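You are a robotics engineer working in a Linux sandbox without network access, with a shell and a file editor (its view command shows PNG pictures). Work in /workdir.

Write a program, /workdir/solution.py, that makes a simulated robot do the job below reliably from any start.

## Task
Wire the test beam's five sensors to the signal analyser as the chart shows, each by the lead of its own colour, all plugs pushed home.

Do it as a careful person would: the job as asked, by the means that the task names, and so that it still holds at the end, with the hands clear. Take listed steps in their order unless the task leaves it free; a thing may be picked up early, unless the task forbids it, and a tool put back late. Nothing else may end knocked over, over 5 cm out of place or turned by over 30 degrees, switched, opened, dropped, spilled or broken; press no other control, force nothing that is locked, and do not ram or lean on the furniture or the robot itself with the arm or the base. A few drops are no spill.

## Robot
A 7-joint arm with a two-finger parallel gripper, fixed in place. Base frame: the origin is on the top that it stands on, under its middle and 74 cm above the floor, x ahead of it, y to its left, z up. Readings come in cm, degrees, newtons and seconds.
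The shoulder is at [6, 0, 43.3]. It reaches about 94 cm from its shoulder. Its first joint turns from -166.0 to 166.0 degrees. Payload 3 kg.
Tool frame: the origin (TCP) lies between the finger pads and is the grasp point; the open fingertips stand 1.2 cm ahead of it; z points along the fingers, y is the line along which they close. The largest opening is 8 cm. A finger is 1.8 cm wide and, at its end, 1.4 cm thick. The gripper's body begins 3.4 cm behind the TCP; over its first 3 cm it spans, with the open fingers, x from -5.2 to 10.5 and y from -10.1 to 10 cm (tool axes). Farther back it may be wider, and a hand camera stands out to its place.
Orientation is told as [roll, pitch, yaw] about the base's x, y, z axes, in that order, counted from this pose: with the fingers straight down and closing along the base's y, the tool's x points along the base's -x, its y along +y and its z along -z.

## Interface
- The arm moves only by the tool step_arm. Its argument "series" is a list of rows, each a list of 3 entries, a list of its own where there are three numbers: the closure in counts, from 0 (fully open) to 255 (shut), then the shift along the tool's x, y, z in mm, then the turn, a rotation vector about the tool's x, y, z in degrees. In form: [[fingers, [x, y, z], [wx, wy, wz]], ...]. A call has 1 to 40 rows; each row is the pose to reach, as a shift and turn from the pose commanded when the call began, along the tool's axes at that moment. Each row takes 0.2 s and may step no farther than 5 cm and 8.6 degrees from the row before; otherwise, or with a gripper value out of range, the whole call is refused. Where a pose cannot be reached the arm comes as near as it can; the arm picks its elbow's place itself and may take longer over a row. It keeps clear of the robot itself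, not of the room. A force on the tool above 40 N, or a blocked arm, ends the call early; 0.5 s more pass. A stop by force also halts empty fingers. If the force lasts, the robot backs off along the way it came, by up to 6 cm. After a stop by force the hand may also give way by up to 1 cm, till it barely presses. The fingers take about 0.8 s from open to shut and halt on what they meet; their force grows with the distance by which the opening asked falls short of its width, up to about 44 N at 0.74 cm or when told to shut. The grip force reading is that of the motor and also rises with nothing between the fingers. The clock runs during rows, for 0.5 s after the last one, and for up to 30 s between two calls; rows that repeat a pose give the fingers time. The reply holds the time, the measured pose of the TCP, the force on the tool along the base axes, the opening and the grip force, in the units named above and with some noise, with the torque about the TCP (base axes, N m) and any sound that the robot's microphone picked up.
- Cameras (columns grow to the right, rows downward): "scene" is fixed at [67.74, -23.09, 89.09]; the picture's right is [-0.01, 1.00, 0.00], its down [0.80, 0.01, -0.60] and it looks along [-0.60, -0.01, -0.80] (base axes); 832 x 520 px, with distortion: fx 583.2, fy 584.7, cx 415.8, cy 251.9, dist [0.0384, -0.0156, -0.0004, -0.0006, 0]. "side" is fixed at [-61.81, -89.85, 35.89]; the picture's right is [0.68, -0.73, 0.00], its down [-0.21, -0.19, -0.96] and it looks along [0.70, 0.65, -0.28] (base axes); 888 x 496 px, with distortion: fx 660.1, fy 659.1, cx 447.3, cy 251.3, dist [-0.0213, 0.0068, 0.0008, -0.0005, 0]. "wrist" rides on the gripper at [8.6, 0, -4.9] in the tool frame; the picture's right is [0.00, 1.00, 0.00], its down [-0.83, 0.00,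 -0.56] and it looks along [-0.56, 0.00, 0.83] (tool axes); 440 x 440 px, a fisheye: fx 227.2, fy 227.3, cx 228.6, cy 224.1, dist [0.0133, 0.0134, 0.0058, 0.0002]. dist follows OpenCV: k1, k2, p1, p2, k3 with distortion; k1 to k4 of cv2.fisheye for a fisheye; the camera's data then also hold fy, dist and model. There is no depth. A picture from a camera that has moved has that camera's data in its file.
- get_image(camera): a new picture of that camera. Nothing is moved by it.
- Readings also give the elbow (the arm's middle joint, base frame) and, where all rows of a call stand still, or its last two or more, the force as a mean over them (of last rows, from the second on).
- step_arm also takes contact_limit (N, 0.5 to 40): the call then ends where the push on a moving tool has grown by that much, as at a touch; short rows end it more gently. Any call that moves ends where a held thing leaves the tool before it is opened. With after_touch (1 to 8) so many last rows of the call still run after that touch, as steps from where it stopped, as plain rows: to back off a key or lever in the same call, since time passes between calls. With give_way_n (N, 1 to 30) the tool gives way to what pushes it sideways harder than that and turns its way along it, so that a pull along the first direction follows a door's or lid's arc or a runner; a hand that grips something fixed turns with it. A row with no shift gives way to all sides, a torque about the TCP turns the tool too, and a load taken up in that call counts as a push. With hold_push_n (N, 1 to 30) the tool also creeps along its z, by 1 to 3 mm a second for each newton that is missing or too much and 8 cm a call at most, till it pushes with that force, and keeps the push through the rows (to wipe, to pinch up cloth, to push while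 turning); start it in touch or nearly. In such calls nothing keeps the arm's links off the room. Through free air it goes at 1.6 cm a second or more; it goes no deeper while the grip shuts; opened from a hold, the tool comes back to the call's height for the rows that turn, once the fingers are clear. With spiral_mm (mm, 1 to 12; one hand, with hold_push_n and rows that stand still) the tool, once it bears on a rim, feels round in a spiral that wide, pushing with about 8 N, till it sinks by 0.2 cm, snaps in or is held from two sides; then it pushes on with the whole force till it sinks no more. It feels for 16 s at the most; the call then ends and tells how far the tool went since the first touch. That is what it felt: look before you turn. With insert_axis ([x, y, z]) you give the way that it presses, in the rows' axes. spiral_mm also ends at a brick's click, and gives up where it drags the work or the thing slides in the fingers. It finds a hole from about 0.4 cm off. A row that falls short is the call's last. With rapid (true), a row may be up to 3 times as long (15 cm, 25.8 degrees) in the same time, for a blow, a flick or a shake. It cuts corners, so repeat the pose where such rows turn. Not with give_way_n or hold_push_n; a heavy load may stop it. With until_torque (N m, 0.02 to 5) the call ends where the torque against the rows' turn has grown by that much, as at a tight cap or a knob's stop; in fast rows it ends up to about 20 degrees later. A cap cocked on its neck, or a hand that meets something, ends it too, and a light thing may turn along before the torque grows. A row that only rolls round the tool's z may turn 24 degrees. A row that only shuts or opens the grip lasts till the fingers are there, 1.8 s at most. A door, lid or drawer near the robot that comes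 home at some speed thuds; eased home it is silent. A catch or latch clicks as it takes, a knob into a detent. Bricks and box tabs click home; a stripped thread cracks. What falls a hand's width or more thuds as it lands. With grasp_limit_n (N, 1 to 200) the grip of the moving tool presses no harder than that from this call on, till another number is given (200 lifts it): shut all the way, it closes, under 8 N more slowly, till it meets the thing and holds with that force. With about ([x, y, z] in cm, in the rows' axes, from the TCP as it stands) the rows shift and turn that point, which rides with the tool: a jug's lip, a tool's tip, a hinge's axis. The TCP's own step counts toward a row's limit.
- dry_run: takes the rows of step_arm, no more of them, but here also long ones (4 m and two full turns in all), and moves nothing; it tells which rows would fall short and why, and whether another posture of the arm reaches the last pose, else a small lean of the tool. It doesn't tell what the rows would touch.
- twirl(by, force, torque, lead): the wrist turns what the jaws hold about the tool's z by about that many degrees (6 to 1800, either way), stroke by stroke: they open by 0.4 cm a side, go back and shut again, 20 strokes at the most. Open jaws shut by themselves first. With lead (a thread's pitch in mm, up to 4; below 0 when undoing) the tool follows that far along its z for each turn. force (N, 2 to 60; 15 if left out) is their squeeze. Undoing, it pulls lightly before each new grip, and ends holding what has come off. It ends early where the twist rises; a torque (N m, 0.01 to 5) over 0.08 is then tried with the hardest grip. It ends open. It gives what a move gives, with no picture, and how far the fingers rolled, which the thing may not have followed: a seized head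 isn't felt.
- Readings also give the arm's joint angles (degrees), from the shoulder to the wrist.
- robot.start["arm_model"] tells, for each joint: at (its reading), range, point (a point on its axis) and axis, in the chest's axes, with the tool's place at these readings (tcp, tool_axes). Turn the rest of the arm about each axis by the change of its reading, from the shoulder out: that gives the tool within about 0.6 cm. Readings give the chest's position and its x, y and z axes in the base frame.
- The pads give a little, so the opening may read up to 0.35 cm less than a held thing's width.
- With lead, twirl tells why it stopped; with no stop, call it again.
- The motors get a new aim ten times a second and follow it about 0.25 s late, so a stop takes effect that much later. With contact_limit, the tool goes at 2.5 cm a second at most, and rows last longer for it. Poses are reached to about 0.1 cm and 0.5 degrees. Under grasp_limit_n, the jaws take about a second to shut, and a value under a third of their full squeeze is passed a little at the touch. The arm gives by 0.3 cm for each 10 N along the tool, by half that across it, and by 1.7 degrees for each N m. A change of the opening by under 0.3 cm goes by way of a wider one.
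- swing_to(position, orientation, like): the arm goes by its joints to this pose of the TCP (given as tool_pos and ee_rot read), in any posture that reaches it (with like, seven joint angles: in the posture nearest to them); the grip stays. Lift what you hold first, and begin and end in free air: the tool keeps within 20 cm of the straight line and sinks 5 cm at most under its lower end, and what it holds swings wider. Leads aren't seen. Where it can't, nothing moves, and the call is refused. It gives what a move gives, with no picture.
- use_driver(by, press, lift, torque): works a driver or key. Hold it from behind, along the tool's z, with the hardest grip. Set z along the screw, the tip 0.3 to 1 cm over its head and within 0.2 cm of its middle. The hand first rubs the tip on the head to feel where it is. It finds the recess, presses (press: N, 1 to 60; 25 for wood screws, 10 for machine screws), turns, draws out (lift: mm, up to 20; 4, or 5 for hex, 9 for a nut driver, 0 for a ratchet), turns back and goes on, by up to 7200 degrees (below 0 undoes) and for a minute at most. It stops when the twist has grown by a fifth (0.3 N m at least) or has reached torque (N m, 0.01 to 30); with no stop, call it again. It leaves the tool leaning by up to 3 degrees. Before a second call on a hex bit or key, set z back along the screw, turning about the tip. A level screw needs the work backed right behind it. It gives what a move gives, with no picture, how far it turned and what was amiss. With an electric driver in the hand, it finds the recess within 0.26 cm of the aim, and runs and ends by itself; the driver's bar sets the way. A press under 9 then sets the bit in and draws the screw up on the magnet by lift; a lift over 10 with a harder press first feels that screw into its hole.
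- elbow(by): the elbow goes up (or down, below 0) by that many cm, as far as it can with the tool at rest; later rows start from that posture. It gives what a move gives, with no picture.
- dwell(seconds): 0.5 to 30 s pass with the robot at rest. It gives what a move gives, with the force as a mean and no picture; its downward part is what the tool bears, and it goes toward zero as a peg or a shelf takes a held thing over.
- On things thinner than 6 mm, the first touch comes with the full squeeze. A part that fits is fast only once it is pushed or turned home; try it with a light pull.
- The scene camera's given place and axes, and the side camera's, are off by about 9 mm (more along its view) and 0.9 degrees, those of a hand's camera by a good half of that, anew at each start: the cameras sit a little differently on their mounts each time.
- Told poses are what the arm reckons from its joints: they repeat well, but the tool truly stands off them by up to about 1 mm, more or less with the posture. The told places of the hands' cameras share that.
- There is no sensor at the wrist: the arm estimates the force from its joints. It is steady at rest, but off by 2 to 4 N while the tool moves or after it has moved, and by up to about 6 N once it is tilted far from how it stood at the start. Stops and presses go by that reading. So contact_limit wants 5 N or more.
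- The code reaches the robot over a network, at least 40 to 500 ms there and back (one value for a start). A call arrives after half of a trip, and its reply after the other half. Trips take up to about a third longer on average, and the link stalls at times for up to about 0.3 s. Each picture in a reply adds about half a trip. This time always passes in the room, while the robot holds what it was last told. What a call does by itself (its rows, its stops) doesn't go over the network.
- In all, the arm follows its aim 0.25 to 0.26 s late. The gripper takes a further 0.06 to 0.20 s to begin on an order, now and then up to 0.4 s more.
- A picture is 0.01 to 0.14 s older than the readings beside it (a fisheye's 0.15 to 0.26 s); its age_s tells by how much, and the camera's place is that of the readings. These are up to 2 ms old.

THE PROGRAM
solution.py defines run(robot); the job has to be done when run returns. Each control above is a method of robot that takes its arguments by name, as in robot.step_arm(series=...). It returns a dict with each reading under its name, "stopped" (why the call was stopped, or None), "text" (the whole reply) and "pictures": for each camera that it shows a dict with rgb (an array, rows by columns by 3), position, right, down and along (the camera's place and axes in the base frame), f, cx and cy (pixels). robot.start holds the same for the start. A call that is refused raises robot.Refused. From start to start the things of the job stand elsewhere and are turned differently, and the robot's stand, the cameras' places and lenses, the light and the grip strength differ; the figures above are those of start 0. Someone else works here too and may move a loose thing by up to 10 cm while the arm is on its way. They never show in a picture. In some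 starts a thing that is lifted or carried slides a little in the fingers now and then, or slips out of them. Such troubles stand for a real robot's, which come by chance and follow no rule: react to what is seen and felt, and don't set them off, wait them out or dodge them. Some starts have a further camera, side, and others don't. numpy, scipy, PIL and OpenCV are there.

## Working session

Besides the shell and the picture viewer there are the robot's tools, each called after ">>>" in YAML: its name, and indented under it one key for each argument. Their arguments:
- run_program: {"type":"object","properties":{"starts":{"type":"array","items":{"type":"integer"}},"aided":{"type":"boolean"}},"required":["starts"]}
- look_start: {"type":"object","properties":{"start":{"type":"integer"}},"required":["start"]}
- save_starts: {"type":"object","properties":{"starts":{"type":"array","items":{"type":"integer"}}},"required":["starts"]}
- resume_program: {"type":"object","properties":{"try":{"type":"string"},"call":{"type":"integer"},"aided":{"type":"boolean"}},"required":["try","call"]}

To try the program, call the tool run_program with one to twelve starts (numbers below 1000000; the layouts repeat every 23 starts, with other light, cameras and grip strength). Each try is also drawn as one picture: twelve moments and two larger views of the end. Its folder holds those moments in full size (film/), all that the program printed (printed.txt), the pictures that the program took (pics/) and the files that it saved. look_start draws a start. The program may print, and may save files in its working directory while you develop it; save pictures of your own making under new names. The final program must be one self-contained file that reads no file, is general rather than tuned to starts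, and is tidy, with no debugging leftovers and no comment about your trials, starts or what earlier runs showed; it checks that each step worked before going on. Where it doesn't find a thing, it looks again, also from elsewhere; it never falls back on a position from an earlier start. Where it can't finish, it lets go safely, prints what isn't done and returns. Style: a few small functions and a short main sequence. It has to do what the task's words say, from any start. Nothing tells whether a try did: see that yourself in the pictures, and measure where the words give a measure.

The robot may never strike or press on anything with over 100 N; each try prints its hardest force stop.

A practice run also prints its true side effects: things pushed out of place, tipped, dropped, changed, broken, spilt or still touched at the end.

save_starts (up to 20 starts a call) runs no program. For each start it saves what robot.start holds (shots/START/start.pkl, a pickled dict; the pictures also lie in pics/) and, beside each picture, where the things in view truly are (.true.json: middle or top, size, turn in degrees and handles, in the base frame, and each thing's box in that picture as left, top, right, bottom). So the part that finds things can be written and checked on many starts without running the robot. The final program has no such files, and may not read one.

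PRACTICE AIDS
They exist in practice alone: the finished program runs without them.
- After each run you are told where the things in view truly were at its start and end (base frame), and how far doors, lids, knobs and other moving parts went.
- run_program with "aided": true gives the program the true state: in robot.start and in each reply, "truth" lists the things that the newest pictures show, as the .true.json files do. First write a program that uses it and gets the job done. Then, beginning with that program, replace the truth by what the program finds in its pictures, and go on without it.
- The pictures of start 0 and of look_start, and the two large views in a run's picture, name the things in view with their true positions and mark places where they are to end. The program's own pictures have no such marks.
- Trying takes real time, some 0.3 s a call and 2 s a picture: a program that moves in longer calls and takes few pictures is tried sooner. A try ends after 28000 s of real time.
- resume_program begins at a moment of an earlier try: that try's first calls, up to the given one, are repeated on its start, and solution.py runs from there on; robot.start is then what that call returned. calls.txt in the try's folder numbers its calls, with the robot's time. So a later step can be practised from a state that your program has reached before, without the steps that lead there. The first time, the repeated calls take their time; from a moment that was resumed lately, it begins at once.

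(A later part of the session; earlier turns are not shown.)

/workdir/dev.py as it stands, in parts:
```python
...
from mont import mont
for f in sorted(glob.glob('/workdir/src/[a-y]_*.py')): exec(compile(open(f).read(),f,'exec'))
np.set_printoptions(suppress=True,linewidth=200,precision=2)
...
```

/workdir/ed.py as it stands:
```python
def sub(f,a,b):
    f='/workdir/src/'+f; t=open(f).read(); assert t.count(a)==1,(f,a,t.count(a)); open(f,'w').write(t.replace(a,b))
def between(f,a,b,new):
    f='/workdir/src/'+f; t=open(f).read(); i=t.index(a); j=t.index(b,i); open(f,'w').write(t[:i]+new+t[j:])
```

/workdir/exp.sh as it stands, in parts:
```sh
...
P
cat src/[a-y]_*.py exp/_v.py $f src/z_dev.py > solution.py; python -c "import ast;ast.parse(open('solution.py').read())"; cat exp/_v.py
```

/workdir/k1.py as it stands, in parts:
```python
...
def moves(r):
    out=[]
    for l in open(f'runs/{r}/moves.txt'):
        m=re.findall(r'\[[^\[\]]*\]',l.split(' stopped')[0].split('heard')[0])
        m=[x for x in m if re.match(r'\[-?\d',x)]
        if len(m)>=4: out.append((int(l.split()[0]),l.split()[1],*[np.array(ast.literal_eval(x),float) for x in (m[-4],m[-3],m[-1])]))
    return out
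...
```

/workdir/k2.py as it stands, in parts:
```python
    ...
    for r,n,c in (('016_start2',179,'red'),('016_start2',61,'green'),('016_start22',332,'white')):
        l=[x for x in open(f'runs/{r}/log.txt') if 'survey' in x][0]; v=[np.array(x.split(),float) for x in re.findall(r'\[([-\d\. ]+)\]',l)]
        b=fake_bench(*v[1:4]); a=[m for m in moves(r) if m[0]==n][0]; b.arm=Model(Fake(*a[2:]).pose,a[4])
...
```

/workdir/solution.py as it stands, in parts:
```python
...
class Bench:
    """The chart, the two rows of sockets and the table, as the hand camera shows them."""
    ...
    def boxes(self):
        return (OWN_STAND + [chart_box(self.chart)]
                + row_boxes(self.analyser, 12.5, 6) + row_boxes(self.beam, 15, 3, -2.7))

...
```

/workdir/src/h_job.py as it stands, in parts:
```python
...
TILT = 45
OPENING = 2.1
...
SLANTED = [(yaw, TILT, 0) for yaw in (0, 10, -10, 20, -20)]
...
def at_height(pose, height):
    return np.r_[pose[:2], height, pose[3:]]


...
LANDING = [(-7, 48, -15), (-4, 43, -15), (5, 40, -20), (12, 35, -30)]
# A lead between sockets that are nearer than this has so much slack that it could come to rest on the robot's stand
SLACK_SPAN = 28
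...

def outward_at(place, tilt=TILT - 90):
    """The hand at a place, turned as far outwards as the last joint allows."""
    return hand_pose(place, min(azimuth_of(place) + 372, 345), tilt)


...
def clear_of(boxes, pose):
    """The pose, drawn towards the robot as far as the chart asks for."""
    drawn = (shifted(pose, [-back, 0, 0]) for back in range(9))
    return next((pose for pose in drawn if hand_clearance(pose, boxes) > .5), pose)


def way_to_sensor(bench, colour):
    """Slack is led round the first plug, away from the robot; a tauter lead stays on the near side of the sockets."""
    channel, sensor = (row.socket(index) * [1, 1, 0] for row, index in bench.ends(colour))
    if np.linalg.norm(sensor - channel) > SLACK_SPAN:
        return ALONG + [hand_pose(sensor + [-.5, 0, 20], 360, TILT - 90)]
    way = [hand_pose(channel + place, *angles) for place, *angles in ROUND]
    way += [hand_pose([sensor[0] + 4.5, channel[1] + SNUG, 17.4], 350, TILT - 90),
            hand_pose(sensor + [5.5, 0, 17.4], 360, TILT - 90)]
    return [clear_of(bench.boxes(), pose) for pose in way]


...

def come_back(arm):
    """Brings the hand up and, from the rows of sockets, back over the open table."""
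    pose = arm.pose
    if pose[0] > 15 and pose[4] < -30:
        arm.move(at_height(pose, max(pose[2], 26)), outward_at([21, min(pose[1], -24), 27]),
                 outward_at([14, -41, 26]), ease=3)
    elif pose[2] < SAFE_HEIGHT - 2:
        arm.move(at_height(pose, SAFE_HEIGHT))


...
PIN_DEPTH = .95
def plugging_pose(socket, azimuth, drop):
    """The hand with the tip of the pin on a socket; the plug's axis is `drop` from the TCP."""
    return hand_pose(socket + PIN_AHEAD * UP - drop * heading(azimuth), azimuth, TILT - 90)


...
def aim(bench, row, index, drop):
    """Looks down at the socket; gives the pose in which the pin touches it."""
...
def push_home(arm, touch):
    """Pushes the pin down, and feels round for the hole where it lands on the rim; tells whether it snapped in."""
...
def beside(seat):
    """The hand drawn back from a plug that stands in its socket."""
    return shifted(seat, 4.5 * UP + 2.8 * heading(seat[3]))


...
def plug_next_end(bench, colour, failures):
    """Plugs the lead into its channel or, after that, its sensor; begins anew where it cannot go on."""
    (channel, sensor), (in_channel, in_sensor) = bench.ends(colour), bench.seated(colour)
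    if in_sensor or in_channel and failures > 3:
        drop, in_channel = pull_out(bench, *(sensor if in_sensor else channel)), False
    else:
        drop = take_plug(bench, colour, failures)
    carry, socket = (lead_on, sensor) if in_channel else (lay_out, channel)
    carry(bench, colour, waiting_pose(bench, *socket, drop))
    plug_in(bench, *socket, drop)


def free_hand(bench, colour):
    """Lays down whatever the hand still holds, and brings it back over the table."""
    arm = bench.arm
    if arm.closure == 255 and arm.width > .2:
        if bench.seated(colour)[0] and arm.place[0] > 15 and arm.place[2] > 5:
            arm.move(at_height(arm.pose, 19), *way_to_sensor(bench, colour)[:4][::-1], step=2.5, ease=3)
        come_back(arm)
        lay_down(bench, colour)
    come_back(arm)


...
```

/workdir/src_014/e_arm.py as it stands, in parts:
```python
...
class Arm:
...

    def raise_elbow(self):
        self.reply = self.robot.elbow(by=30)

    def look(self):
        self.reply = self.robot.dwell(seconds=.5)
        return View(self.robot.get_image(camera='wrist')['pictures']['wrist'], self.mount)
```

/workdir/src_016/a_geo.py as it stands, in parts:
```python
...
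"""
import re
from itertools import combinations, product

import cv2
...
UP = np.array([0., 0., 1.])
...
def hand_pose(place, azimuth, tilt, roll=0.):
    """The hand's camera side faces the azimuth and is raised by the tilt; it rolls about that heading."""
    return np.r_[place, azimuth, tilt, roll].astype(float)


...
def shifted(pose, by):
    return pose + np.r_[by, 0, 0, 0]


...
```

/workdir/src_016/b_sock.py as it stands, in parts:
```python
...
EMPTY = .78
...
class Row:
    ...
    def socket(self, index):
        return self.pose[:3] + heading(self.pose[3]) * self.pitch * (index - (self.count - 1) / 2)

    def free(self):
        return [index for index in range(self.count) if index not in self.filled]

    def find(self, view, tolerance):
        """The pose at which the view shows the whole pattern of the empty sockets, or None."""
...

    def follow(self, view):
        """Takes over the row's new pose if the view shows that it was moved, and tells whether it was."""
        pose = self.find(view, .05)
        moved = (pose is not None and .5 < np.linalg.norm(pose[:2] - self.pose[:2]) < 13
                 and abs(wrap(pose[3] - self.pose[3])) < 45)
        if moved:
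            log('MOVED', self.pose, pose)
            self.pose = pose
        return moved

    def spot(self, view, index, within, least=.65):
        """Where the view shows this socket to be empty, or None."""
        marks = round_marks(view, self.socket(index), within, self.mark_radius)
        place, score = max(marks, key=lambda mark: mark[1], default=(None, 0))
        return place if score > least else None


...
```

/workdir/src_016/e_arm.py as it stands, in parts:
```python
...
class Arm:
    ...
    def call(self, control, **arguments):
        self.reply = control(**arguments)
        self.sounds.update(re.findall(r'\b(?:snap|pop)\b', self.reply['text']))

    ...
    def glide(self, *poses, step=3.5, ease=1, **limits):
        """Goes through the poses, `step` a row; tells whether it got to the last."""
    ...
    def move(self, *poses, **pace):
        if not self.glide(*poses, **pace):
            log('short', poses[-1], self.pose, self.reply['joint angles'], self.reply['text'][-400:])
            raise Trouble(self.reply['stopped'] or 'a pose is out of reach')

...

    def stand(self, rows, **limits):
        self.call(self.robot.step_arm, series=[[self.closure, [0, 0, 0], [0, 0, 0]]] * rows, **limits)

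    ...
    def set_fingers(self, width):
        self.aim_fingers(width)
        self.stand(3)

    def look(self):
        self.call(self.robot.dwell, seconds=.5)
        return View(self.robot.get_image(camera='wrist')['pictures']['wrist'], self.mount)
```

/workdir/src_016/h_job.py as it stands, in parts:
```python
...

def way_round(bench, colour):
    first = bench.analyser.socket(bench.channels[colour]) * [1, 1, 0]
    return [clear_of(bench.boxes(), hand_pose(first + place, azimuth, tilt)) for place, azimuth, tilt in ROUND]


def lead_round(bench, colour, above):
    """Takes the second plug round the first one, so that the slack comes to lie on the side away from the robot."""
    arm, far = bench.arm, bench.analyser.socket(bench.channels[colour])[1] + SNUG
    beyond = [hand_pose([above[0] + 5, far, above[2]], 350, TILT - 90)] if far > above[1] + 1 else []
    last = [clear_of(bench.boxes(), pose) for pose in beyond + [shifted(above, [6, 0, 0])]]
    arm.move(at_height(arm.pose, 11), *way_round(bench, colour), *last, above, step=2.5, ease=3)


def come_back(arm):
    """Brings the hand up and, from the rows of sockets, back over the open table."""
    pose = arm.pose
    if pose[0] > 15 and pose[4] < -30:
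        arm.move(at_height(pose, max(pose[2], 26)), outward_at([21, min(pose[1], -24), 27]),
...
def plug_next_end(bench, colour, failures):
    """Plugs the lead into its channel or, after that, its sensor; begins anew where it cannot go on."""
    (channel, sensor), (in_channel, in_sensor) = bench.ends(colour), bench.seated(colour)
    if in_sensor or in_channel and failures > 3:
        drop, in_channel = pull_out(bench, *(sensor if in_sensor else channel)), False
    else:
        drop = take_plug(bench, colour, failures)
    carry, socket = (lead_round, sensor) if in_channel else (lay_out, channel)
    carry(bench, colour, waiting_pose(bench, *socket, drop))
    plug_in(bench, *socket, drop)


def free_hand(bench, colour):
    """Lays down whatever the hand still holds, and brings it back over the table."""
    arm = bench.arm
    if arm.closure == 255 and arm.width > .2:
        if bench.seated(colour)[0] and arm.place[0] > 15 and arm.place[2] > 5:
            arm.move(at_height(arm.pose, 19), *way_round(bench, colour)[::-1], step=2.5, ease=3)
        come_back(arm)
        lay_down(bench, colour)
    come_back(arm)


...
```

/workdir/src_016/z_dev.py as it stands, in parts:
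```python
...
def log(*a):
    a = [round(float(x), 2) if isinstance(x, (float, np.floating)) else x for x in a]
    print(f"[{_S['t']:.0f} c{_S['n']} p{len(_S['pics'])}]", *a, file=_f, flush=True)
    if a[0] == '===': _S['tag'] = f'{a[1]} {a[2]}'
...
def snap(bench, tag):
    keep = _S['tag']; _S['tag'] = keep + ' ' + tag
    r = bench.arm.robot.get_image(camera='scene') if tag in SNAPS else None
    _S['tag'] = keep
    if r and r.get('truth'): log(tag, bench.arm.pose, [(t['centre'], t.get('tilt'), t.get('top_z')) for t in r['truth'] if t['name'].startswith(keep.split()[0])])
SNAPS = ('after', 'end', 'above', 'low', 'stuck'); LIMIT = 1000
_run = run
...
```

View /workdir/v/b.png

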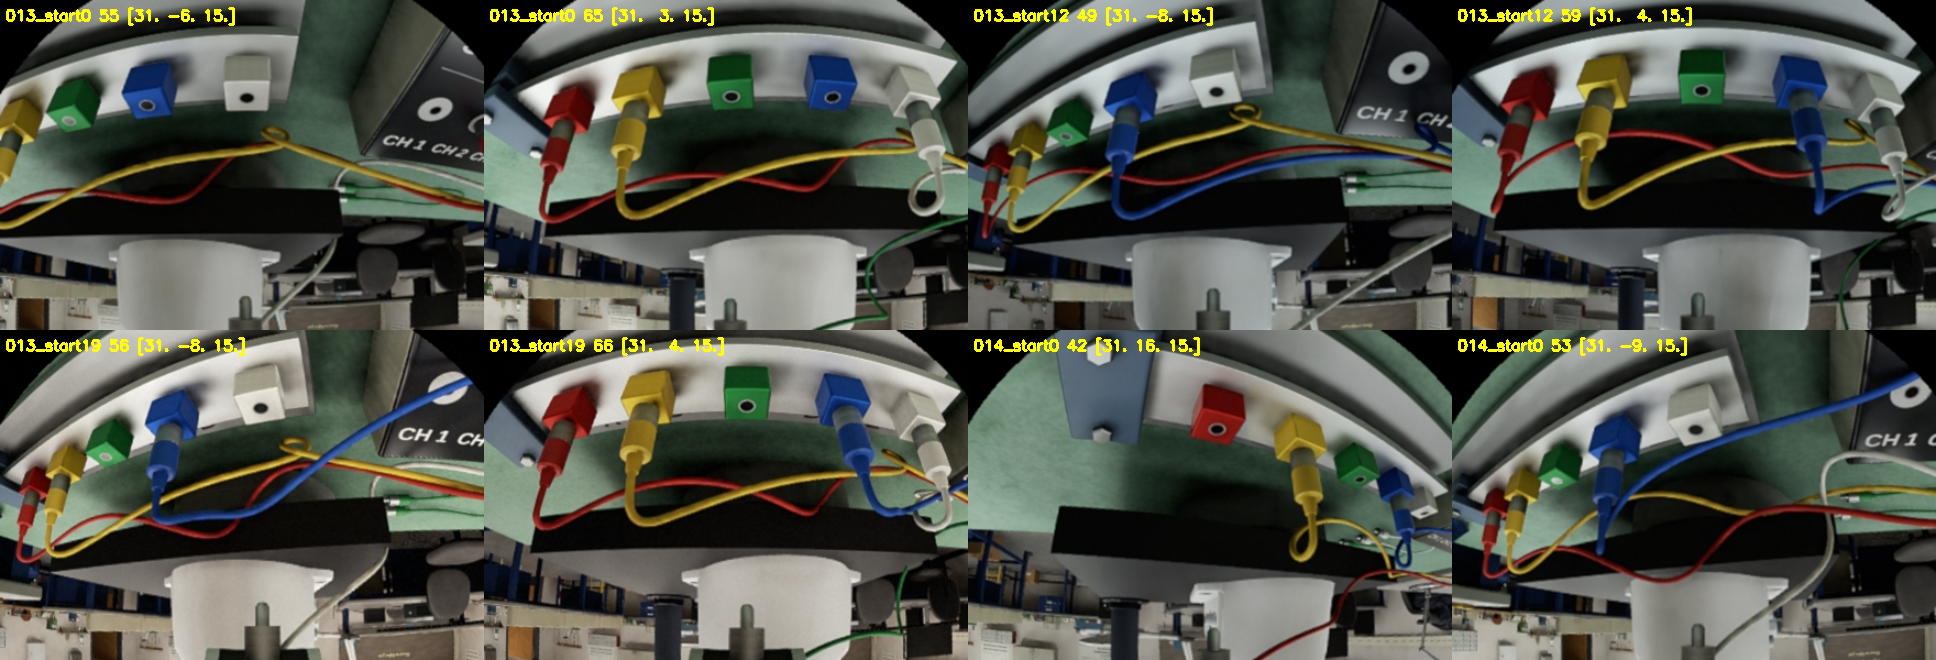

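```bash
cd /workdir && cp -r src src_direct && python - <<'E'
from ed import *
between('h_job.py','# A lead between sockets','def outward_at','''# The way round a lead's first plug: the place as counted from its socket, the azimuth, the tilt, the roll
ROUND = [([-11, -22, 16], 240, 25, -15), ([7, -18, 18], 245, 20, -22), ([9, -4, 18], 255, 10, -25),
         ([7, 9, 18], 290, -25, -15)]
# That way goes on till it is this far from the first plug, which draws the slack out
SNUG = 33


''')
between('h_job.py','def way_to_sensor','def come_back','''def way_round(bench, colour):
    first = bench.analyser.socket(bench.channels[colour]) * [1, 1, 0]
    return [clear_of(bench.boxes(), hand_pose(first + place, *angles)) for place, *angles in ROUND]


def lead_round(bench, colour, above):
    """Takes the second plug round the first one, so that the slack comes to lie on the side away from the robot."""
    arm, way = bench.arm, way_round(bench, colour)
    far = bench.analyser.socket(bench.channels[colour])[1] + SNUG
    beyond = [hand_pose([above[0] + 5, far, above[2]], 350, TILT - 90)] if far > above[1] + 1 else []
    last = [clear_of(bench.boxes(), pose) for pose in beyond + [shifted(above, [6, 0, 0])]]
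    arm.move(at_height(arm.pose, 11), *way[:2], step=2.5, ease=3)
    arm.raise_elbow()
    arm.move(*way[2:], *last, above, step=2.5, ease=3)


''')
sub('h_job.py','(lead_on, sensor)','(lead_round, sensor)')
sub('h_job.py','*way_to_sensor(bench, colour)[:4][::-1]','*way_round(bench, colour)[::-1]')
sub('e_arm.py','''    def stand(self''','''    def raise_elbow(self):
        """With the elbow at its highest, the wrist stays clear of the shoulder."""
        with suppress(self.robot.Refused):
            self.call(self.robot.elbow, by=15)

    def stand(self''')
sub('a_geo.py','import re\n','import re\nfrom contextlib import suppress\n')
between('b_sock.py','    def follow','        moved =','''    def follow(self, view):
        """Takes over the row's new pose if the view shows that it was moved, and tells whether it was."""
        in_place = [self.spot(view, index, .5, EMPTY) is not None for index in self.free()]
        pose = self.find(view, .05) if 2 * sum(in_place) < len(in_place) else None
''')
E
cat > res.py <<'E'
# res.py expfile run:call ... -> solution.py for resumed experiments
import sys,re,glob,ast,numpy as np
S={}
for a in sys.argv[2:]:
    r,n,*v=a.split(':'); n=int(n); L=open(f'runs/{r}/log.txt').read().split('\n')
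    base=r
    while not any('survey' in x for x in L): base=open(f'runs/{base}/base').read().strip(); L=open(f'runs/{base}/log.txt').read().split('\n')
    l=[x for x in L if 'survey' in x][0]; vals=[[float(y) for y in x.split()] for x in re.findall(r'\[([-\d\. ]+)\]',l)]
    m=[x for x in open(f'runs/{r}/moves.txt') if int(x.split()[0])<=n][-1]; pos=ast.literal_eval(re.findall(r'\[[^\]]*\]',m)[0])
    S[tuple(pos)]=(vals,v)
code='\nSTATES = '+repr(S)+'''
def resumed(robot, channels, sensors, closure):
    key = min(STATES, key=lambda k: np.linalg.norm(np.subtract(k, robot.start['tool_pos'])))
    (mount, ana, beam, chart), variant = STATES[key]
    b = Bench(Arm(robot)); b.arm.mount[:] = mount; b.analyser.pose, b.beam.pose, b.chart = map(np.array, (ana, beam, chart))
    b.channels = {'red': 1, 'yellow': 2, 'green': 0, 'blue': 5, 'white': 3}; b.sensors = {'red': 0, 'yellow': 1, 'green': 2, 'blue': 3, 'white': 4}
    for row, idx in ((b.analyser, channels), (b.beam, sensors)):
        for i in idx: row.filled[i] = shifted(plugging_pose(np.zeros(3), 0, -.85), -PIN_DEPTH * UP), -.85
    b.arm.closure = closure; b.held = SLANTED[0], 0
    return b, variant
'''
open('solution.py','w').write(''.join(open(f).read() for f in sorted(glob.glob('src/[a-y]_*.py')))+code+open(sys.argv[1]).read()+open('src/z_dev.py').read().replace('LIMIT = 1000','LIMIT = 3000'))
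ast.parse(open('solution.py').read()); print(S)
E
cat > exp/e3.py <<'E'
def run(robot):
    b, v = resumed(robot, [0, 1, 2, 3], [0, 1, 2], 255); arm = b.arm
    touch = aim(b, b.beam, 4, -.85)
    def at(e, n, u): return shifted(touch, [e, n, u])
    arm.move(at(4.5, -1.5, 5), ease=3); arm.look()
    arm.glide(at(4.5, -1.5, 2), step=.5, contact_limit=10); arm.look()
    arm.glide(at(4.5, -1.5, -.7), step=.4, contact_limit=8); log('low', arm.place - touch[:3]); arm.look()
    arm.glide(at(-.8, -1.5, -.7), step=.4, contact_limit=8); log('west', arm.place - touch[:3]); arm.look()
    arm.glide(at(-.8, -1.5, .15), step=.3, contact_limit=8); log('up', arm.place - touch[:3]); arm.look()
    arm.glide(at(-.5, 0, .15), at(0, 0, .12), step=.3, contact_limit=8); log('centre', arm.place - touch[:3]); arm.look()
    ok = push_home(arm, touch); arm.look(); log('RESULT', ok)
    if ok:
        b.beam.filled[4] = 0; arm.set_fingers(OPENING + .5); arm.move(beside(arm.pose)); come_back(arm); snap(b, 'after')
        arm.raise_elbow(); log(arm.reply['text'][:600]); arm.raise_elbow()
E
grep -n "socket \[22.4" runs/016_start12/log.txt | head -5 | cut -c1-100; grep -E "^(23[6-9]|240) " runs/016_start0/moves.txt | cut -c1-130;  grep -E "^(21[6-9]|22[0-3]) " runs/016_start12/moves.txt | cut -c1-130
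```

```text
24:[144 c60 p14] socket [22.45  3.47  5.69] [-0.   -0.06  0.  ] 1.3
50:[278 c114 p24] socket [22.45 13.07  5.69] [-0.07 -0.06  0.  ] 1.27
76:[407 c166 p34] socket [22.45  8.27  5.69] [-0.04 -0.08  0.  ] 1.27
102:[540 c219 p44] socket [22.45 -6.13  5.69] None 1.29
125:[674 c272 p54] socket [22.45 -6.13  5.69] [-0.08 -0.08  0.  ] 1.27
236 step_arm  560.7 [31.59, -28.52, 18.14] [-0.4, 0.2, 85.0] [-0.1, -0.8, -2.6] 1.26 [-123, 19, 64, 156, -49, 23, -98]  
237 step_arm  567.1 [21.84, -6.37, 17.36] [-0.4, -45.1, -159.8] [-1.3, -0.3, -1.1] 1.26 [-94, 20, 79, 166, -44, 65, -169]  
238 dwell {'seconds': 0.5} 568.2 [21.84, -6.37, 17.36] [-0.4, -45.1, -159.8] [-1.7, -0.4, -1.1] 1.26 [-94, 20, 79, 166, -44, 65, -
216 step_arm  532.5 [30.19, -25.56, 18.12] [-0.2, -5.1, 90.1] [0.1, -0.6, -0.4] 1.29 [-131, 18, 72, 160, -39, 24, -112]  
217 step_arm  538.2 [21.81, -6.14, 17.22] [-0.1, -45.1, 180.0] [0.5, 0.7, -1.1] 1.29 [-104, 33, 77, 163, -45, 71, -156]  
218 dwell {'seconds': 0.5} 539.5 [21.82, -6.14, 17.22] [-0.1, -45.1, 180.0] [0.5, 0.7, -1.1] 1.29 [-104, 33, 77, 163, -45, 71, -15
221 step_arm  542.4 [23.33, -6.15, 11.92] [0.3, -44.8, -179.9] [-0.5, 0.4, -0.1] 1.29 [-86, 41, 57, 157, -54, 68, -150]  
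222 step_arm {'contact_limit': 10} 544.5 [23.27, -6.17, 10.02] [0.2, -44.9, 179.5] [0.8, -0.9, 0.2] 1.29 [-83, 44, 52, 156, -56, 6
223 step_arm {'contact_limit': 17} 548.7 [23.42, -6.18, 8.1] [0.0, -45.2, 179.7] [1.2, 0.8, 3.1] 1.27 [-79, 47, 48, 153, -59, 66, 
```

```bash
cd /workdir; ls; ls src exp; wc -l src/*.py; cat res.py; cat exp/e3.py
```

```text
arm0.py
base.py
d1.py
d10.py
d11.py
d12.py
d13.py
d14.py
d15.py
d16.py
d17.py
d18.py
d19.py
d2.py
d20.py
d3.py
d4.py
d5.py
d6.py
d7.py
d8.py
d9.py
dev.py
e1.py
ed.py
exp
exp.sh
hand.py
k1.py
k2.py
k3.py
k4.py
k5.py
k6.py
land.py
m1.py
m2.py
m3.py
mk.sh
mont.py
mv.py
pics
res.py
rod
runs
shots
sm.sh
solution.py
src
src_014
src_016
src_direct
src_old
start0
t1.py
t2.py
t3.py
v
v1.py
v10.py
v2.py
v3.py
v4.py
v5.py
v6.py
v7.py
v8.py
v9.py
exp:
_v.py
e1.py
e2.py
e3.py

src:
a_geo.py
b_sock.py
c_plug.py
d_chart.py
e_arm.py
f_room.py
g_bench.py
h_job.py
z_dev.py
  133 src/a_geo.py
  106 src/b_sock.py
   89 src/c_plug.py
   85 src/d_chart.py
  104 src/e_arm.py
   50 src/f_room.py
  124 src/g_bench.py
  427 src/h_job.py
   39 src/z_dev.py
 1157 total
# res.py expfile run:call ... -> solution.py for resumed experiments
import sys,re,glob,ast,numpy as np
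S={}
for a in sys.argv[2:]:
    r,n,*v=a.split(':'); n=int(n); L=open(f'runs/{r}/log.txt').read().split('\n')
    base=r
    while not any('survey' in x for x in L): base=open(f'runs/{base}/base').read().strip(); L=open(f'runs/{base}/log.txt').read().split('\n')
    l=[x for x in L if 'survey' in x][0]; vals=[[float(y) for y in x.split()] for x in re.findall(r'\[([-\d\. ]+)\]',l)]
    m=[x for x in open(f'runs/{r}/moves.txt') if int(x.split()[0])<=n][-1]; pos=ast.literal_eval(re.findall(r'\[[^\]]*\]',m)[0])
    S[tuple(pos)]=(vals,v)
code='\nSTATES = '+repr(S)+'''
def resumed(robot, channels, sensors, closure):
    key = min(STATES, key=lambda k: np.linalg.norm(np.subtract(k, robot.start['tool_pos'])))
    (mount, ana, beam, chart), variant = STATES[key]
    b = Bench(Arm(robot)); b.arm.mount[:] = mount; b.analyser.pose, b.beam.pose, b.chart = map(np.array, (ana, beam, chart))
    b.channels = {'red': 1, 'yellow': 2, 'green': 0, 'blue': 5, 'white': 3}; b.sensors = {'red': 0, 'yellow': 1, 'green': 2, 'blue': 3, 'white': 4}
    for row, idx in ((b.analyser, channels), (b.beam, sensors)):
        for i in idx: row.filled[i] = shifted(plugging_pose(np.zeros(3), 0, -.85), -PIN_DEPTH * UP), -.85
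    b.arm.closure = closure; b.held = SLANTED[0], 0
    return b, variant
'''
open('solution.py','w').write(''.join(open(f).read() for f in sorted(glob.glob('src/[a-y]_*.py')))+code+open(sys.argv[1]).read()+open('src/z_dev.py').read().replace('LIMIT = 1000','LIMIT = 3000'))
ast.parse(open('solution.py').read()); print(S)
def run(robot):
    b, v = resumed(robot, [0, 1, 2, 3], [0, 1, 2], 255); arm = b.arm
    touch = aim(b, b.beam, 4, -.85)
    def at(e, n, u): return shifted(touch, [e, n, u])
    arm.move(at(4.5, -1.5, 5), ease=3); arm.look()
    arm.glide(at(4.5, -1.5, 2), step=.5, contact_limit=10); arm.look()
    arm.glide(at(4.5, -1.5, -.7), step=.4, contact_limit=8); log('low', arm.place - touch[:3]); arm.look()
    arm.glide(at(-.8, -1.5, -.7), step=.4, contact_limit=8); log('west', arm.place - touch[:3]); arm.look()
    arm.glide(at(-.8, -1.5, .15), step=.3, contact_limit=8); log('up', arm.place - touch[:3]); arm.look()
    arm.glide(at(-.5, 0, .15), at(0, 0, .12), step=.3, contact_limit=8); log('centre', arm.place - touch[:3]); arm.look()
    ok = push_home(arm, touch); arm.look(); log('RESULT', ok)
    if ok:
        b.beam.filled[4] = 0; arm.set_fingers(OPENING + .5); arm.move(beside(arm.pose)); come_back(arm); snap(b, 'after')
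        arm.raise_elbow(); log(arm.reply['text'][:600]); arm.raise_elbow()
```

```bash
cd /workdir; cat src/a_geo.py src/e_arm.py src/f_room.py src/g_bench.py
```

```text
"""Wires the test beam's five sensors to the signal analyser as the chart shows.

Lengths are in cm and in the base frame unless a comment says otherwise; angles are in degrees.
"""
import re
from contextlib import suppress
from itertools import combinations, product

import cv2
import numpy as np
from scipy.ndimage import maximum_filter
from scipy.optimize import least_squares, linear_sum_assignment
from scipy.spatial.transform import Rotation

UP = np.array([0., 0., 1.])
FINGERS_DOWN = np.diag([-1., 1., -1.])


class Trouble(Exception):
    """A step did not work."""


# ---------------------------------------------------------------- geometry

def unit(v):
    v = np.asarray(v, float)
    return v / np.linalg.norm(v, axis=-1, keepdims=True)


def turn(vector):
    """The rotation matrix of a rotation vector."""
    return cv2.Rodrigues(np.radians(np.asarray(vector, float)))[0]


def turn_between(a, b):
    """The rotation vector, in the axes a, that leads to the axes b."""
    return Rotation.from_matrix(a.T @ b).as_rotvec(degrees=True)


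def heading(azimuth, elevation=0.):
    a, e = np.radians([azimuth, elevation])
    return np.array([np.cos(a) * np.cos(e), np.sin(a) * np.cos(e), np.sin(e)])


def azimuth_of(v):
    return np.degrees(np.arctan2(v[1], v[0]))


def wrap(angle, middle=0.):
    return (angle - middle + 180) % 360 - 180 + middle


def hand_pose(place, azimuth, tilt, roll=0.):
    """The hand's camera side faces the azimuth and is raised by the tilt; it rolls about that heading."""
    return np.r_[place, azimuth, tilt, roll].astype(float)


def hand_axes(pose):
    azimuth, tilt, roll = pose[3:]
    x, z = heading(azimuth, tilt), heading(azimuth, tilt - 90)
    return turn(heading(azimuth) * roll) @ np.column_stack([x, np.cross(z, x), z])


def shifted(pose, by):
    return pose + np.r_[by, 0, 0, 0]


def grid(*ranges):
    return np.stack(np.meshgrid(*ranges, indexing='ij'), -1)


# ---------------------------------------------------------------- pictures

class View:
    """A picture of the hand camera; `mount` is the shared correction of that camera's seat."""

    def __init__(self, picture, mount):
        self.rgb = np.asarray(picture['rgb'], np.float32)
        self.mount = mount
        self.focal = np.array([picture['f'], picture['fy']])
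        self.middle = np.array([picture['cx'], picture['cy']])
        self.lens = np.r_[picture['dist'][3::-1], 1.]
        self.told_place = np.array(picture['position'], float)
        self.told_axes = np.column_stack([picture['right'], picture['down'], picture['along']])

    @property
    def place(self):
        return self.told_place + self.told_axes @ self.mount[:3]

    def pixels(self, points):
        local = (points - self.place) @ self.told_axes @ turn(self.mount[3:])
        radius = np.hypot(local[..., 0], local[..., 1]) + 1e-9
        angle = np.arctan2(radius, local[..., 2])
        scale = angle * np.polyval(self.lens, angle ** 2) / radius
        return local[..., :2] * scale[..., None] * self.focal + self.middle

    def sample(self, points, image=None):
        """The picture's values (or those of an image derived from it) at a grid of points."""
        where = self.pixels(points).astype(np.float32)
        return cv2.remap(self.rgb if image is None else image, where, None, cv2.INTER_LINEAR)


def level_grid(middle, half, step):
    """Points of a level rectangle round `middle`."""
    x, y = (np.arange(-h, h + step / 2, step) for h in np.broadcast_to(half, 2))
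    return grid(x, y, [0.])[:, :, 0] + middle


def blur(image, sigma):
    return cv2.GaussianBlur(image, (0, 0), sigma)


def correlate(image, kernel):
    return cv2.filter2D(image, -1, kernel.astype(np.float32), borderType=cv2.BORDER_REPLICATE)


def peaks(score, spacing, least):
    found = np.argwhere((score == maximum_filter(score, spacing)) & (score > least))
    return [tuple(index) for index in found]


def climb(score, start, span, rounds):
    """A narrowing grid search for the best pose; `score` rates an array of poses."""
    best, offsets = np.asarray(start, float), grid(*[np.linspace(-1, 1, 5)] * len(start)).reshape(-1, len(start))
    for level in range(rounds):
        poses = best + offsets * span * .5 ** level
        scores = score(poses)
        best = poses[scores.argmax()]
    return best, scores.max()


def ramp(value, zero, one):
    return np.clip((value - zero) / (one - zero), 0, 1)


# ---------------------------------------------------------------- the arm

HOME = hand_pose([14, -41, 22], 180, 20)
# The joints at home, with the elbow on the side from which the wrist can follow all the ways below
HOME_JOINTS = [-119, 8, 44, 147, -40, 40, -42]


def unwound(pose, last_joint=-70):
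    """The pose with its azimuth counted through the range of the last joint."""
    return np.r_[pose[:3], wrap(pose[3], azimuth_of(pose) + 180 - last_joint), pose[4:]]


def winding(pose):
    """The hand's azimuth, counted from the way the arm points."""
    return unwound(pose)[3] - azimuth_of(pose)


class Arm:
    def __init__(self, robot):
        self.robot, self.reply, self.closure = robot, robot.start, 0
        self.mount = np.zeros(6)
        self.sounds = set()

    def call(self, control, **arguments):
        self.reply = control(**arguments)
        self.sounds.update(re.findall(r'\b(?:snap|pop)\b', self.reply['text']))

    def heard(self, sound):
        """Whether there was this sound since it was last asked for."""
        heard = sound in self.sounds
        self.sounds.discard(sound)
        return heard

    @property
    def place(self):
        return np.array(self.reply['tool_pos'], float)

    @property
    def axes(self):
        return Rotation.from_euler('xyz', self.reply['ee_rot'], degrees=True).as_matrix() @ FINGERS_DOWN

    @property
    def pose(self):
        x, y, z = self.axes.T
        tilt = np.degrees(np.arctan2(x[2], -z[2]))
        return hand_pose(self.place, azimuth_of(y) + 90, tilt, -np.degrees(np.arcsin(y[2])))

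    @property
    def width(self):
        return self.reply['width']

    def way(self, poses, step, ease):
        """Poses a step apart at most on straight ways through the given ones, smoothed over `ease` of them."""
        stages = [unwound(self.pose, self.reply['joint angles'][6])] * ease
        for pose in map(unwound, poses):
            change = pose - stages[-1]
            count = int(np.ceil(max(np.linalg.norm(change[:3]) / step, np.linalg.norm(change[3:]) / 7.5, .1)))
            stages.extend(np.linspace(stages[-1], pose, count + 1)[1:])
        stages += stages[-1:] * (ease + 1)
        return [np.mean(stages[last - ease:last], 0) for last in range(ease + 1, len(stages) + 1)]

    def glide(self, *poses, step=3.5, ease=1, **limits):
        """Goes through the poses, `step` a row; tells whether it got to the last."""
        stages = self.way(poses, step, ease)
        for part in np.array_split(stages, (len(stages) + 39) // 40):
            rows = [[self.closure, (10 * (stage[:3] - self.place) @ self.axes).tolist(),
                     turn_between(self.axes, hand_axes(stage)).tolist()] for stage in part]
            self.call(self.robot.step_arm, series=rows, **limits)
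            if self.reply['stopped'] or np.linalg.norm(self.place - part[-1][:3]) > 1.4:
                return False
        return np.linalg.norm(self.place - poses[-1][:3]) < .6

    def move(self, *poses, **pace):
        if not self.glide(*poses, **pace):
            log('short', poses[-1], self.pose, self.reply['joint angles'], self.reply['text'][-400:])
            raise Trouble(self.reply['stopped'] or 'a pose is out of reach')

    def go_home(self):
        """Brings the hand over the open table, and the arm into its usual posture."""
        if not self.glide(HOME, ease=2) or np.abs(np.subtract(self.reply['joint angles'], HOME_JOINTS)).max() > 15:
            angles = Rotation.from_matrix(hand_axes(HOME) @ FINGERS_DOWN).as_euler('xyz', degrees=True)
            self.call(self.robot.swing_to, position=HOME[:3].tolist(), orientation=angles.tolist(), like=HOME_JOINTS)

    def raise_elbow(self):
        """With the elbow at its highest, the wrist stays clear of the shoulder."""
        with suppress(self.robot.Refused):
            self.call(self.robot.elbow, by=15)

    def stand(self, rows, **limits):
        self.call(self.robot.step_arm, series=[[self.closure, [0, 0, 0], [0, 0, 0]]] * rows, **limits)

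    def aim_fingers(self, width):
        """The fingers go to this opening during the next move."""
        self.closure = int(np.clip(round(255 * (1 - width / 8)), 0, 255))

    def set_fingers(self, width):
        self.aim_fingers(width)
        self.stand(3)

    def look(self):
        self.call(self.robot.dwell, seconds=.5)
        return View(self.robot.get_image(camera='wrist')['pictures']['wrist'], self.mount)


# ---------------------------------------------------------------- room for the hand

def hand_points():
    """Points on the hand's skin, in the tool frame: body, cable box, camera and flange."""
    body = [(x, y, z) for y in np.linspace(-10.2, 10.2, 13) for half, z in ((2, -3.4), (2.3, -6), (2.6, -9))
            for x in (-half, 0, half)]
    box = list(product((-5.2, -4), (-1.5, 0, 1.5), (-4.2, -6, -7.8)))
    camera = [(x, y, z) for y in (-1.2, 1.2) for x, z in ((9.4, -4.6), (10.6, -6.3), (7.4, -5.9), (8.6, -7.7), (5, -8))]
    flange = [4.5 * heading(angle) + z * UP for angle in range(0, 360, 30) for z in range(-26, -9, 4)]
    fingers = [(x, side * y, z) for x in (-1, 1) for side in (-1, 1) for y, z in ((3.9, -2.5), (3.2, -.6))]
    return np.array(body + box + camera + flange + fingers, float)


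HAND = hand_points()


def box(middle, half, yaw=0., lean=0.):
    return np.array(middle, float), np.array(half, float), turn([0, 0, yaw]) @ turn([0, -lean, 0])


def distance(points, boxes):
    """How far each point is from the nearest box; below 0 inside one."""
    gaps = np.array([np.abs((points - middle) @ axes) - half for middle, half, axes in boxes])
    return (np.linalg.norm(np.maximum(gaps, 0), axis=2) + np.minimum(gaps.max(2), 0)).min(0)


OWN_STAND = [box([-1.75, 3.4, 8.5], [16.75, 17.1, 1.5]), box([0, 0, 3.5], [9.5, 9.5, 3.5]), box([2, 0, 25], [11, 9, 15])]


def chart_box(pose):
    """The chart with its stand, and 1 cm to spare before it."""
    behind = heading(pose[2], CHART_LEAN - 90)
    middle = chart_points(pose, np.zeros(1), np.array([CHART_LENGTH / 2])).ravel() + 8 * behind
    return box(middle, [CHART_LENGTH / 2, CHART_HALF_WIDTH, 9], pose[2], CHART_LEAN)


def row_boxes(row, half_length, half_width, offset=0.):
    """The thing that carries a row of sockets, and the plugs in them."""
    x, y, _, yaw = row.pose
    middle = np.array([x, y, row.top / 2]) + offset * heading(yaw)
    plugs = [box(row.socket(index) + 2 * UP, [.7, .7, 2], yaw) for index in row.filled]
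    return [box(middle, [half_length, half_width, row.top / 2], yaw)] + plugs


def hand_clearance(pose, boxes):
    """The hand's least distance from the boxes; less than that where its body would touch the table."""
    points = pose[:3] + HAND @ hand_axes(pose).T
    return min(distance(points, boxes).min(), 10 * (points[:, 2].min() - .3))


# ---------------------------------------------------------------- what is on the bench

CHART_VIEWS = [hand_pose([28, -26, 30], 195, -15), hand_pose([28, -16, 31], 185, -15), hand_pose([28, -34, 32], 180, -10)]
ROW_VIEWS = [hand_pose([26, -12, 20], 175, 35), hand_pose([26, -24, 22], 175, 30), hand_pose([28, 0, 22], 180, 35)]
TABLE_VIEWS = [hand_pose([10, -30, 24], 150, 25), hand_pose([22, -56, 22], 180, 15)]


class Bench:
    """The chart, the two rows of sockets and the table, as the hand camera shows them."""

    def __init__(self, arm):
        self.arm = arm
        self.analyser, self.beam = Row(6, 4., 5.2, 1.3), Row(5, 4.8, 5.6, .7)
        self.rows = [self.analyser, self.beam]
        self.chart = self.channels = self.sensors = self.table = self.table_tint = self.held = None
        self.sightings = []

    def view_from(self, pose):
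        self.arm.move(pose, ease=2)
        return self.arm.look()

    def boxes(self):
        return (OWN_STAND + [chart_box(self.chart)]
                + row_boxes(self.analyser, 12.5, 6) + row_boxes(self.beam, 15, 3, -2.7))

    def note_sockets(self, view, within=1.9):
        for row in self.rows:
            for index in row.free():
                place = row.spot(view, index, within)
                if place is not None and np.linalg.norm(place - view.place) < 32:
                    self.sightings.append((view, row, index, view.pixels(place)))
        return calibrate(self.arm.mount, self.rows, self.sightings)

    def find_rows(self):
        for pose in ROW_VIEWS:
            view = self.view_from(pose)
            for row in self.rows:
                if row.pose is None:
                    row.pose = row.find(view, .12)
            if all(row.pose is not None for row in self.rows):
                return self.note_sockets(view)
        raise Trouble('the sockets were not found')

    def read_sensors(self, view):
        tops = [view.sample(level_grid(self.beam.socket(index), .65, 1.3)) for index in range(self.beam.count)]
        tints = np.array([np.median(tint(top), (0, 1)) for top in tops])
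        known = np.array(list(TINTS.values())) - TINTS['white']
        _, colours = linear_sum_assignment(np.linalg.norm(tints[:, None] - known, axis=2))
        self.sensors = {list(TINTS)[colour]: index for index, colour in enumerate(colours)}

    def read_chart(self):
        for pose in CHART_VIEWS:
            view = self.view_from(pose)
            self.chart, fit = find_chart(view)
            self.channels = read_chart(view, self.chart) if fit > .5 else None
            if self.channels:
                return self.note_sockets(view)
        raise Trouble('the chart could not be read')

    def survey(self):
        """Finds the sockets, reads the chart and calibrates the camera on the sockets from several sides."""
        self.arm.go_home()
        self.find_rows()
        analyser, beam = (row.pose[:3] * [1, 1, 0] for row in self.rows)
        view = self.view_from(hand_pose(beam + [4.5, 2, 15], 195, 40))
        self.note_sockets(view)
        self.read_sensors(view)
        self.note_sockets(self.view_from(hand_pose(analyser + [1, -2, 17], 140, 35)))
        self.read_chart()
        self.note_sockets(self.view_from(hand_pose(analyser + [-11, -7, 17], 90, 15)))
        misfit = self.note_sockets(self.view_from(hand_pose(analyser + [-7, -10, 20], 290, -30)))
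        log('survey', self.arm.mount, self.analyser.pose, self.beam.pose, self.chart, self.channels, self.sensors, misfit)
        if misfit > 1:
            raise Trouble('the views of the sockets do not agree')

    def inspect(self):
        """Looks at both rows, and strikes off the plugs that have come out."""
        for row in self.rows:
            view = self.view_from(hand_pose(row.pose[:3] * [1, 1, 0] + [5, 0, 24], 180, 35))
            row.follow(view)
            for index in list(row.filled):
                if row.spot(view, index, .6, EMPTY) is not None:
                    log('OUT', row.count, index)
                    del row.filled[index]

    def ends(self, colour):
        return (self.analyser, self.channels[colour]), (self.beam, self.sensors[colour])

    def seated(self, colour):
        """Whether the lead is in its channel, and whether it is in its sensor."""
        return [index in row.filled for row, index in self.ends(colour)]

    def table_views(self):
        """Views of the table from one place after another, as long as more are asked for."""
        self.arm.go_home()
        self.table = self.arm.look()
        self.table_tint = np.median(tint(self.table.sample(level_grid([3, -45, 0], (12, 22), .5))), (0, 1))
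        self.analyser.follow(self.table)
        yield self.table
        yield from map(self.view_from, TABLE_VIEWS)

    def loose_plugs(self, colour):
        """A view that shows plugs of this colour on the table, and their poses with their scores."""
        for view in self.table_views():
            found = PlugFinder(view, colour, self.table_tint).everywhere([6, -44], (20, 36))
            log('plugs', colour, [np.r_[pose, score] for pose, score in found])
            plugs = [(pose, score) for pose, score in found if score > .68 and view.pixels(np.r_[pose[:2], 0])[1] < 300
                     and distance(np.array([[*pose[:2], 1]]), self.boxes())[0] > 1]
            if plugs:
                return view, plugs
        raise Trouble(f'no loose {colour} plug was found')

    def clutter(self, view, points, but=None):
        """How much of anything but the bare table, and the lead `but`, the view shows at a grid of points."""
        tints = tint(view.sample(points, blur(view.rgb, .7))) - self.table_tint
        return np.max([likeness(tints, colour) for colour in TINTS if colour != but], axis=0)

    def crowding(self, spot, but=None):
        """How much there lies round a place on the table."""
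        points = level_grid(np.r_[spot[:2], .4], 6, .25)
        weights = np.exp(-((points[..., :2] - spot[:2]) ** 2).sum(2) / 18)
        return np.average(self.clutter(self.table, points, but), weights=weights)
```

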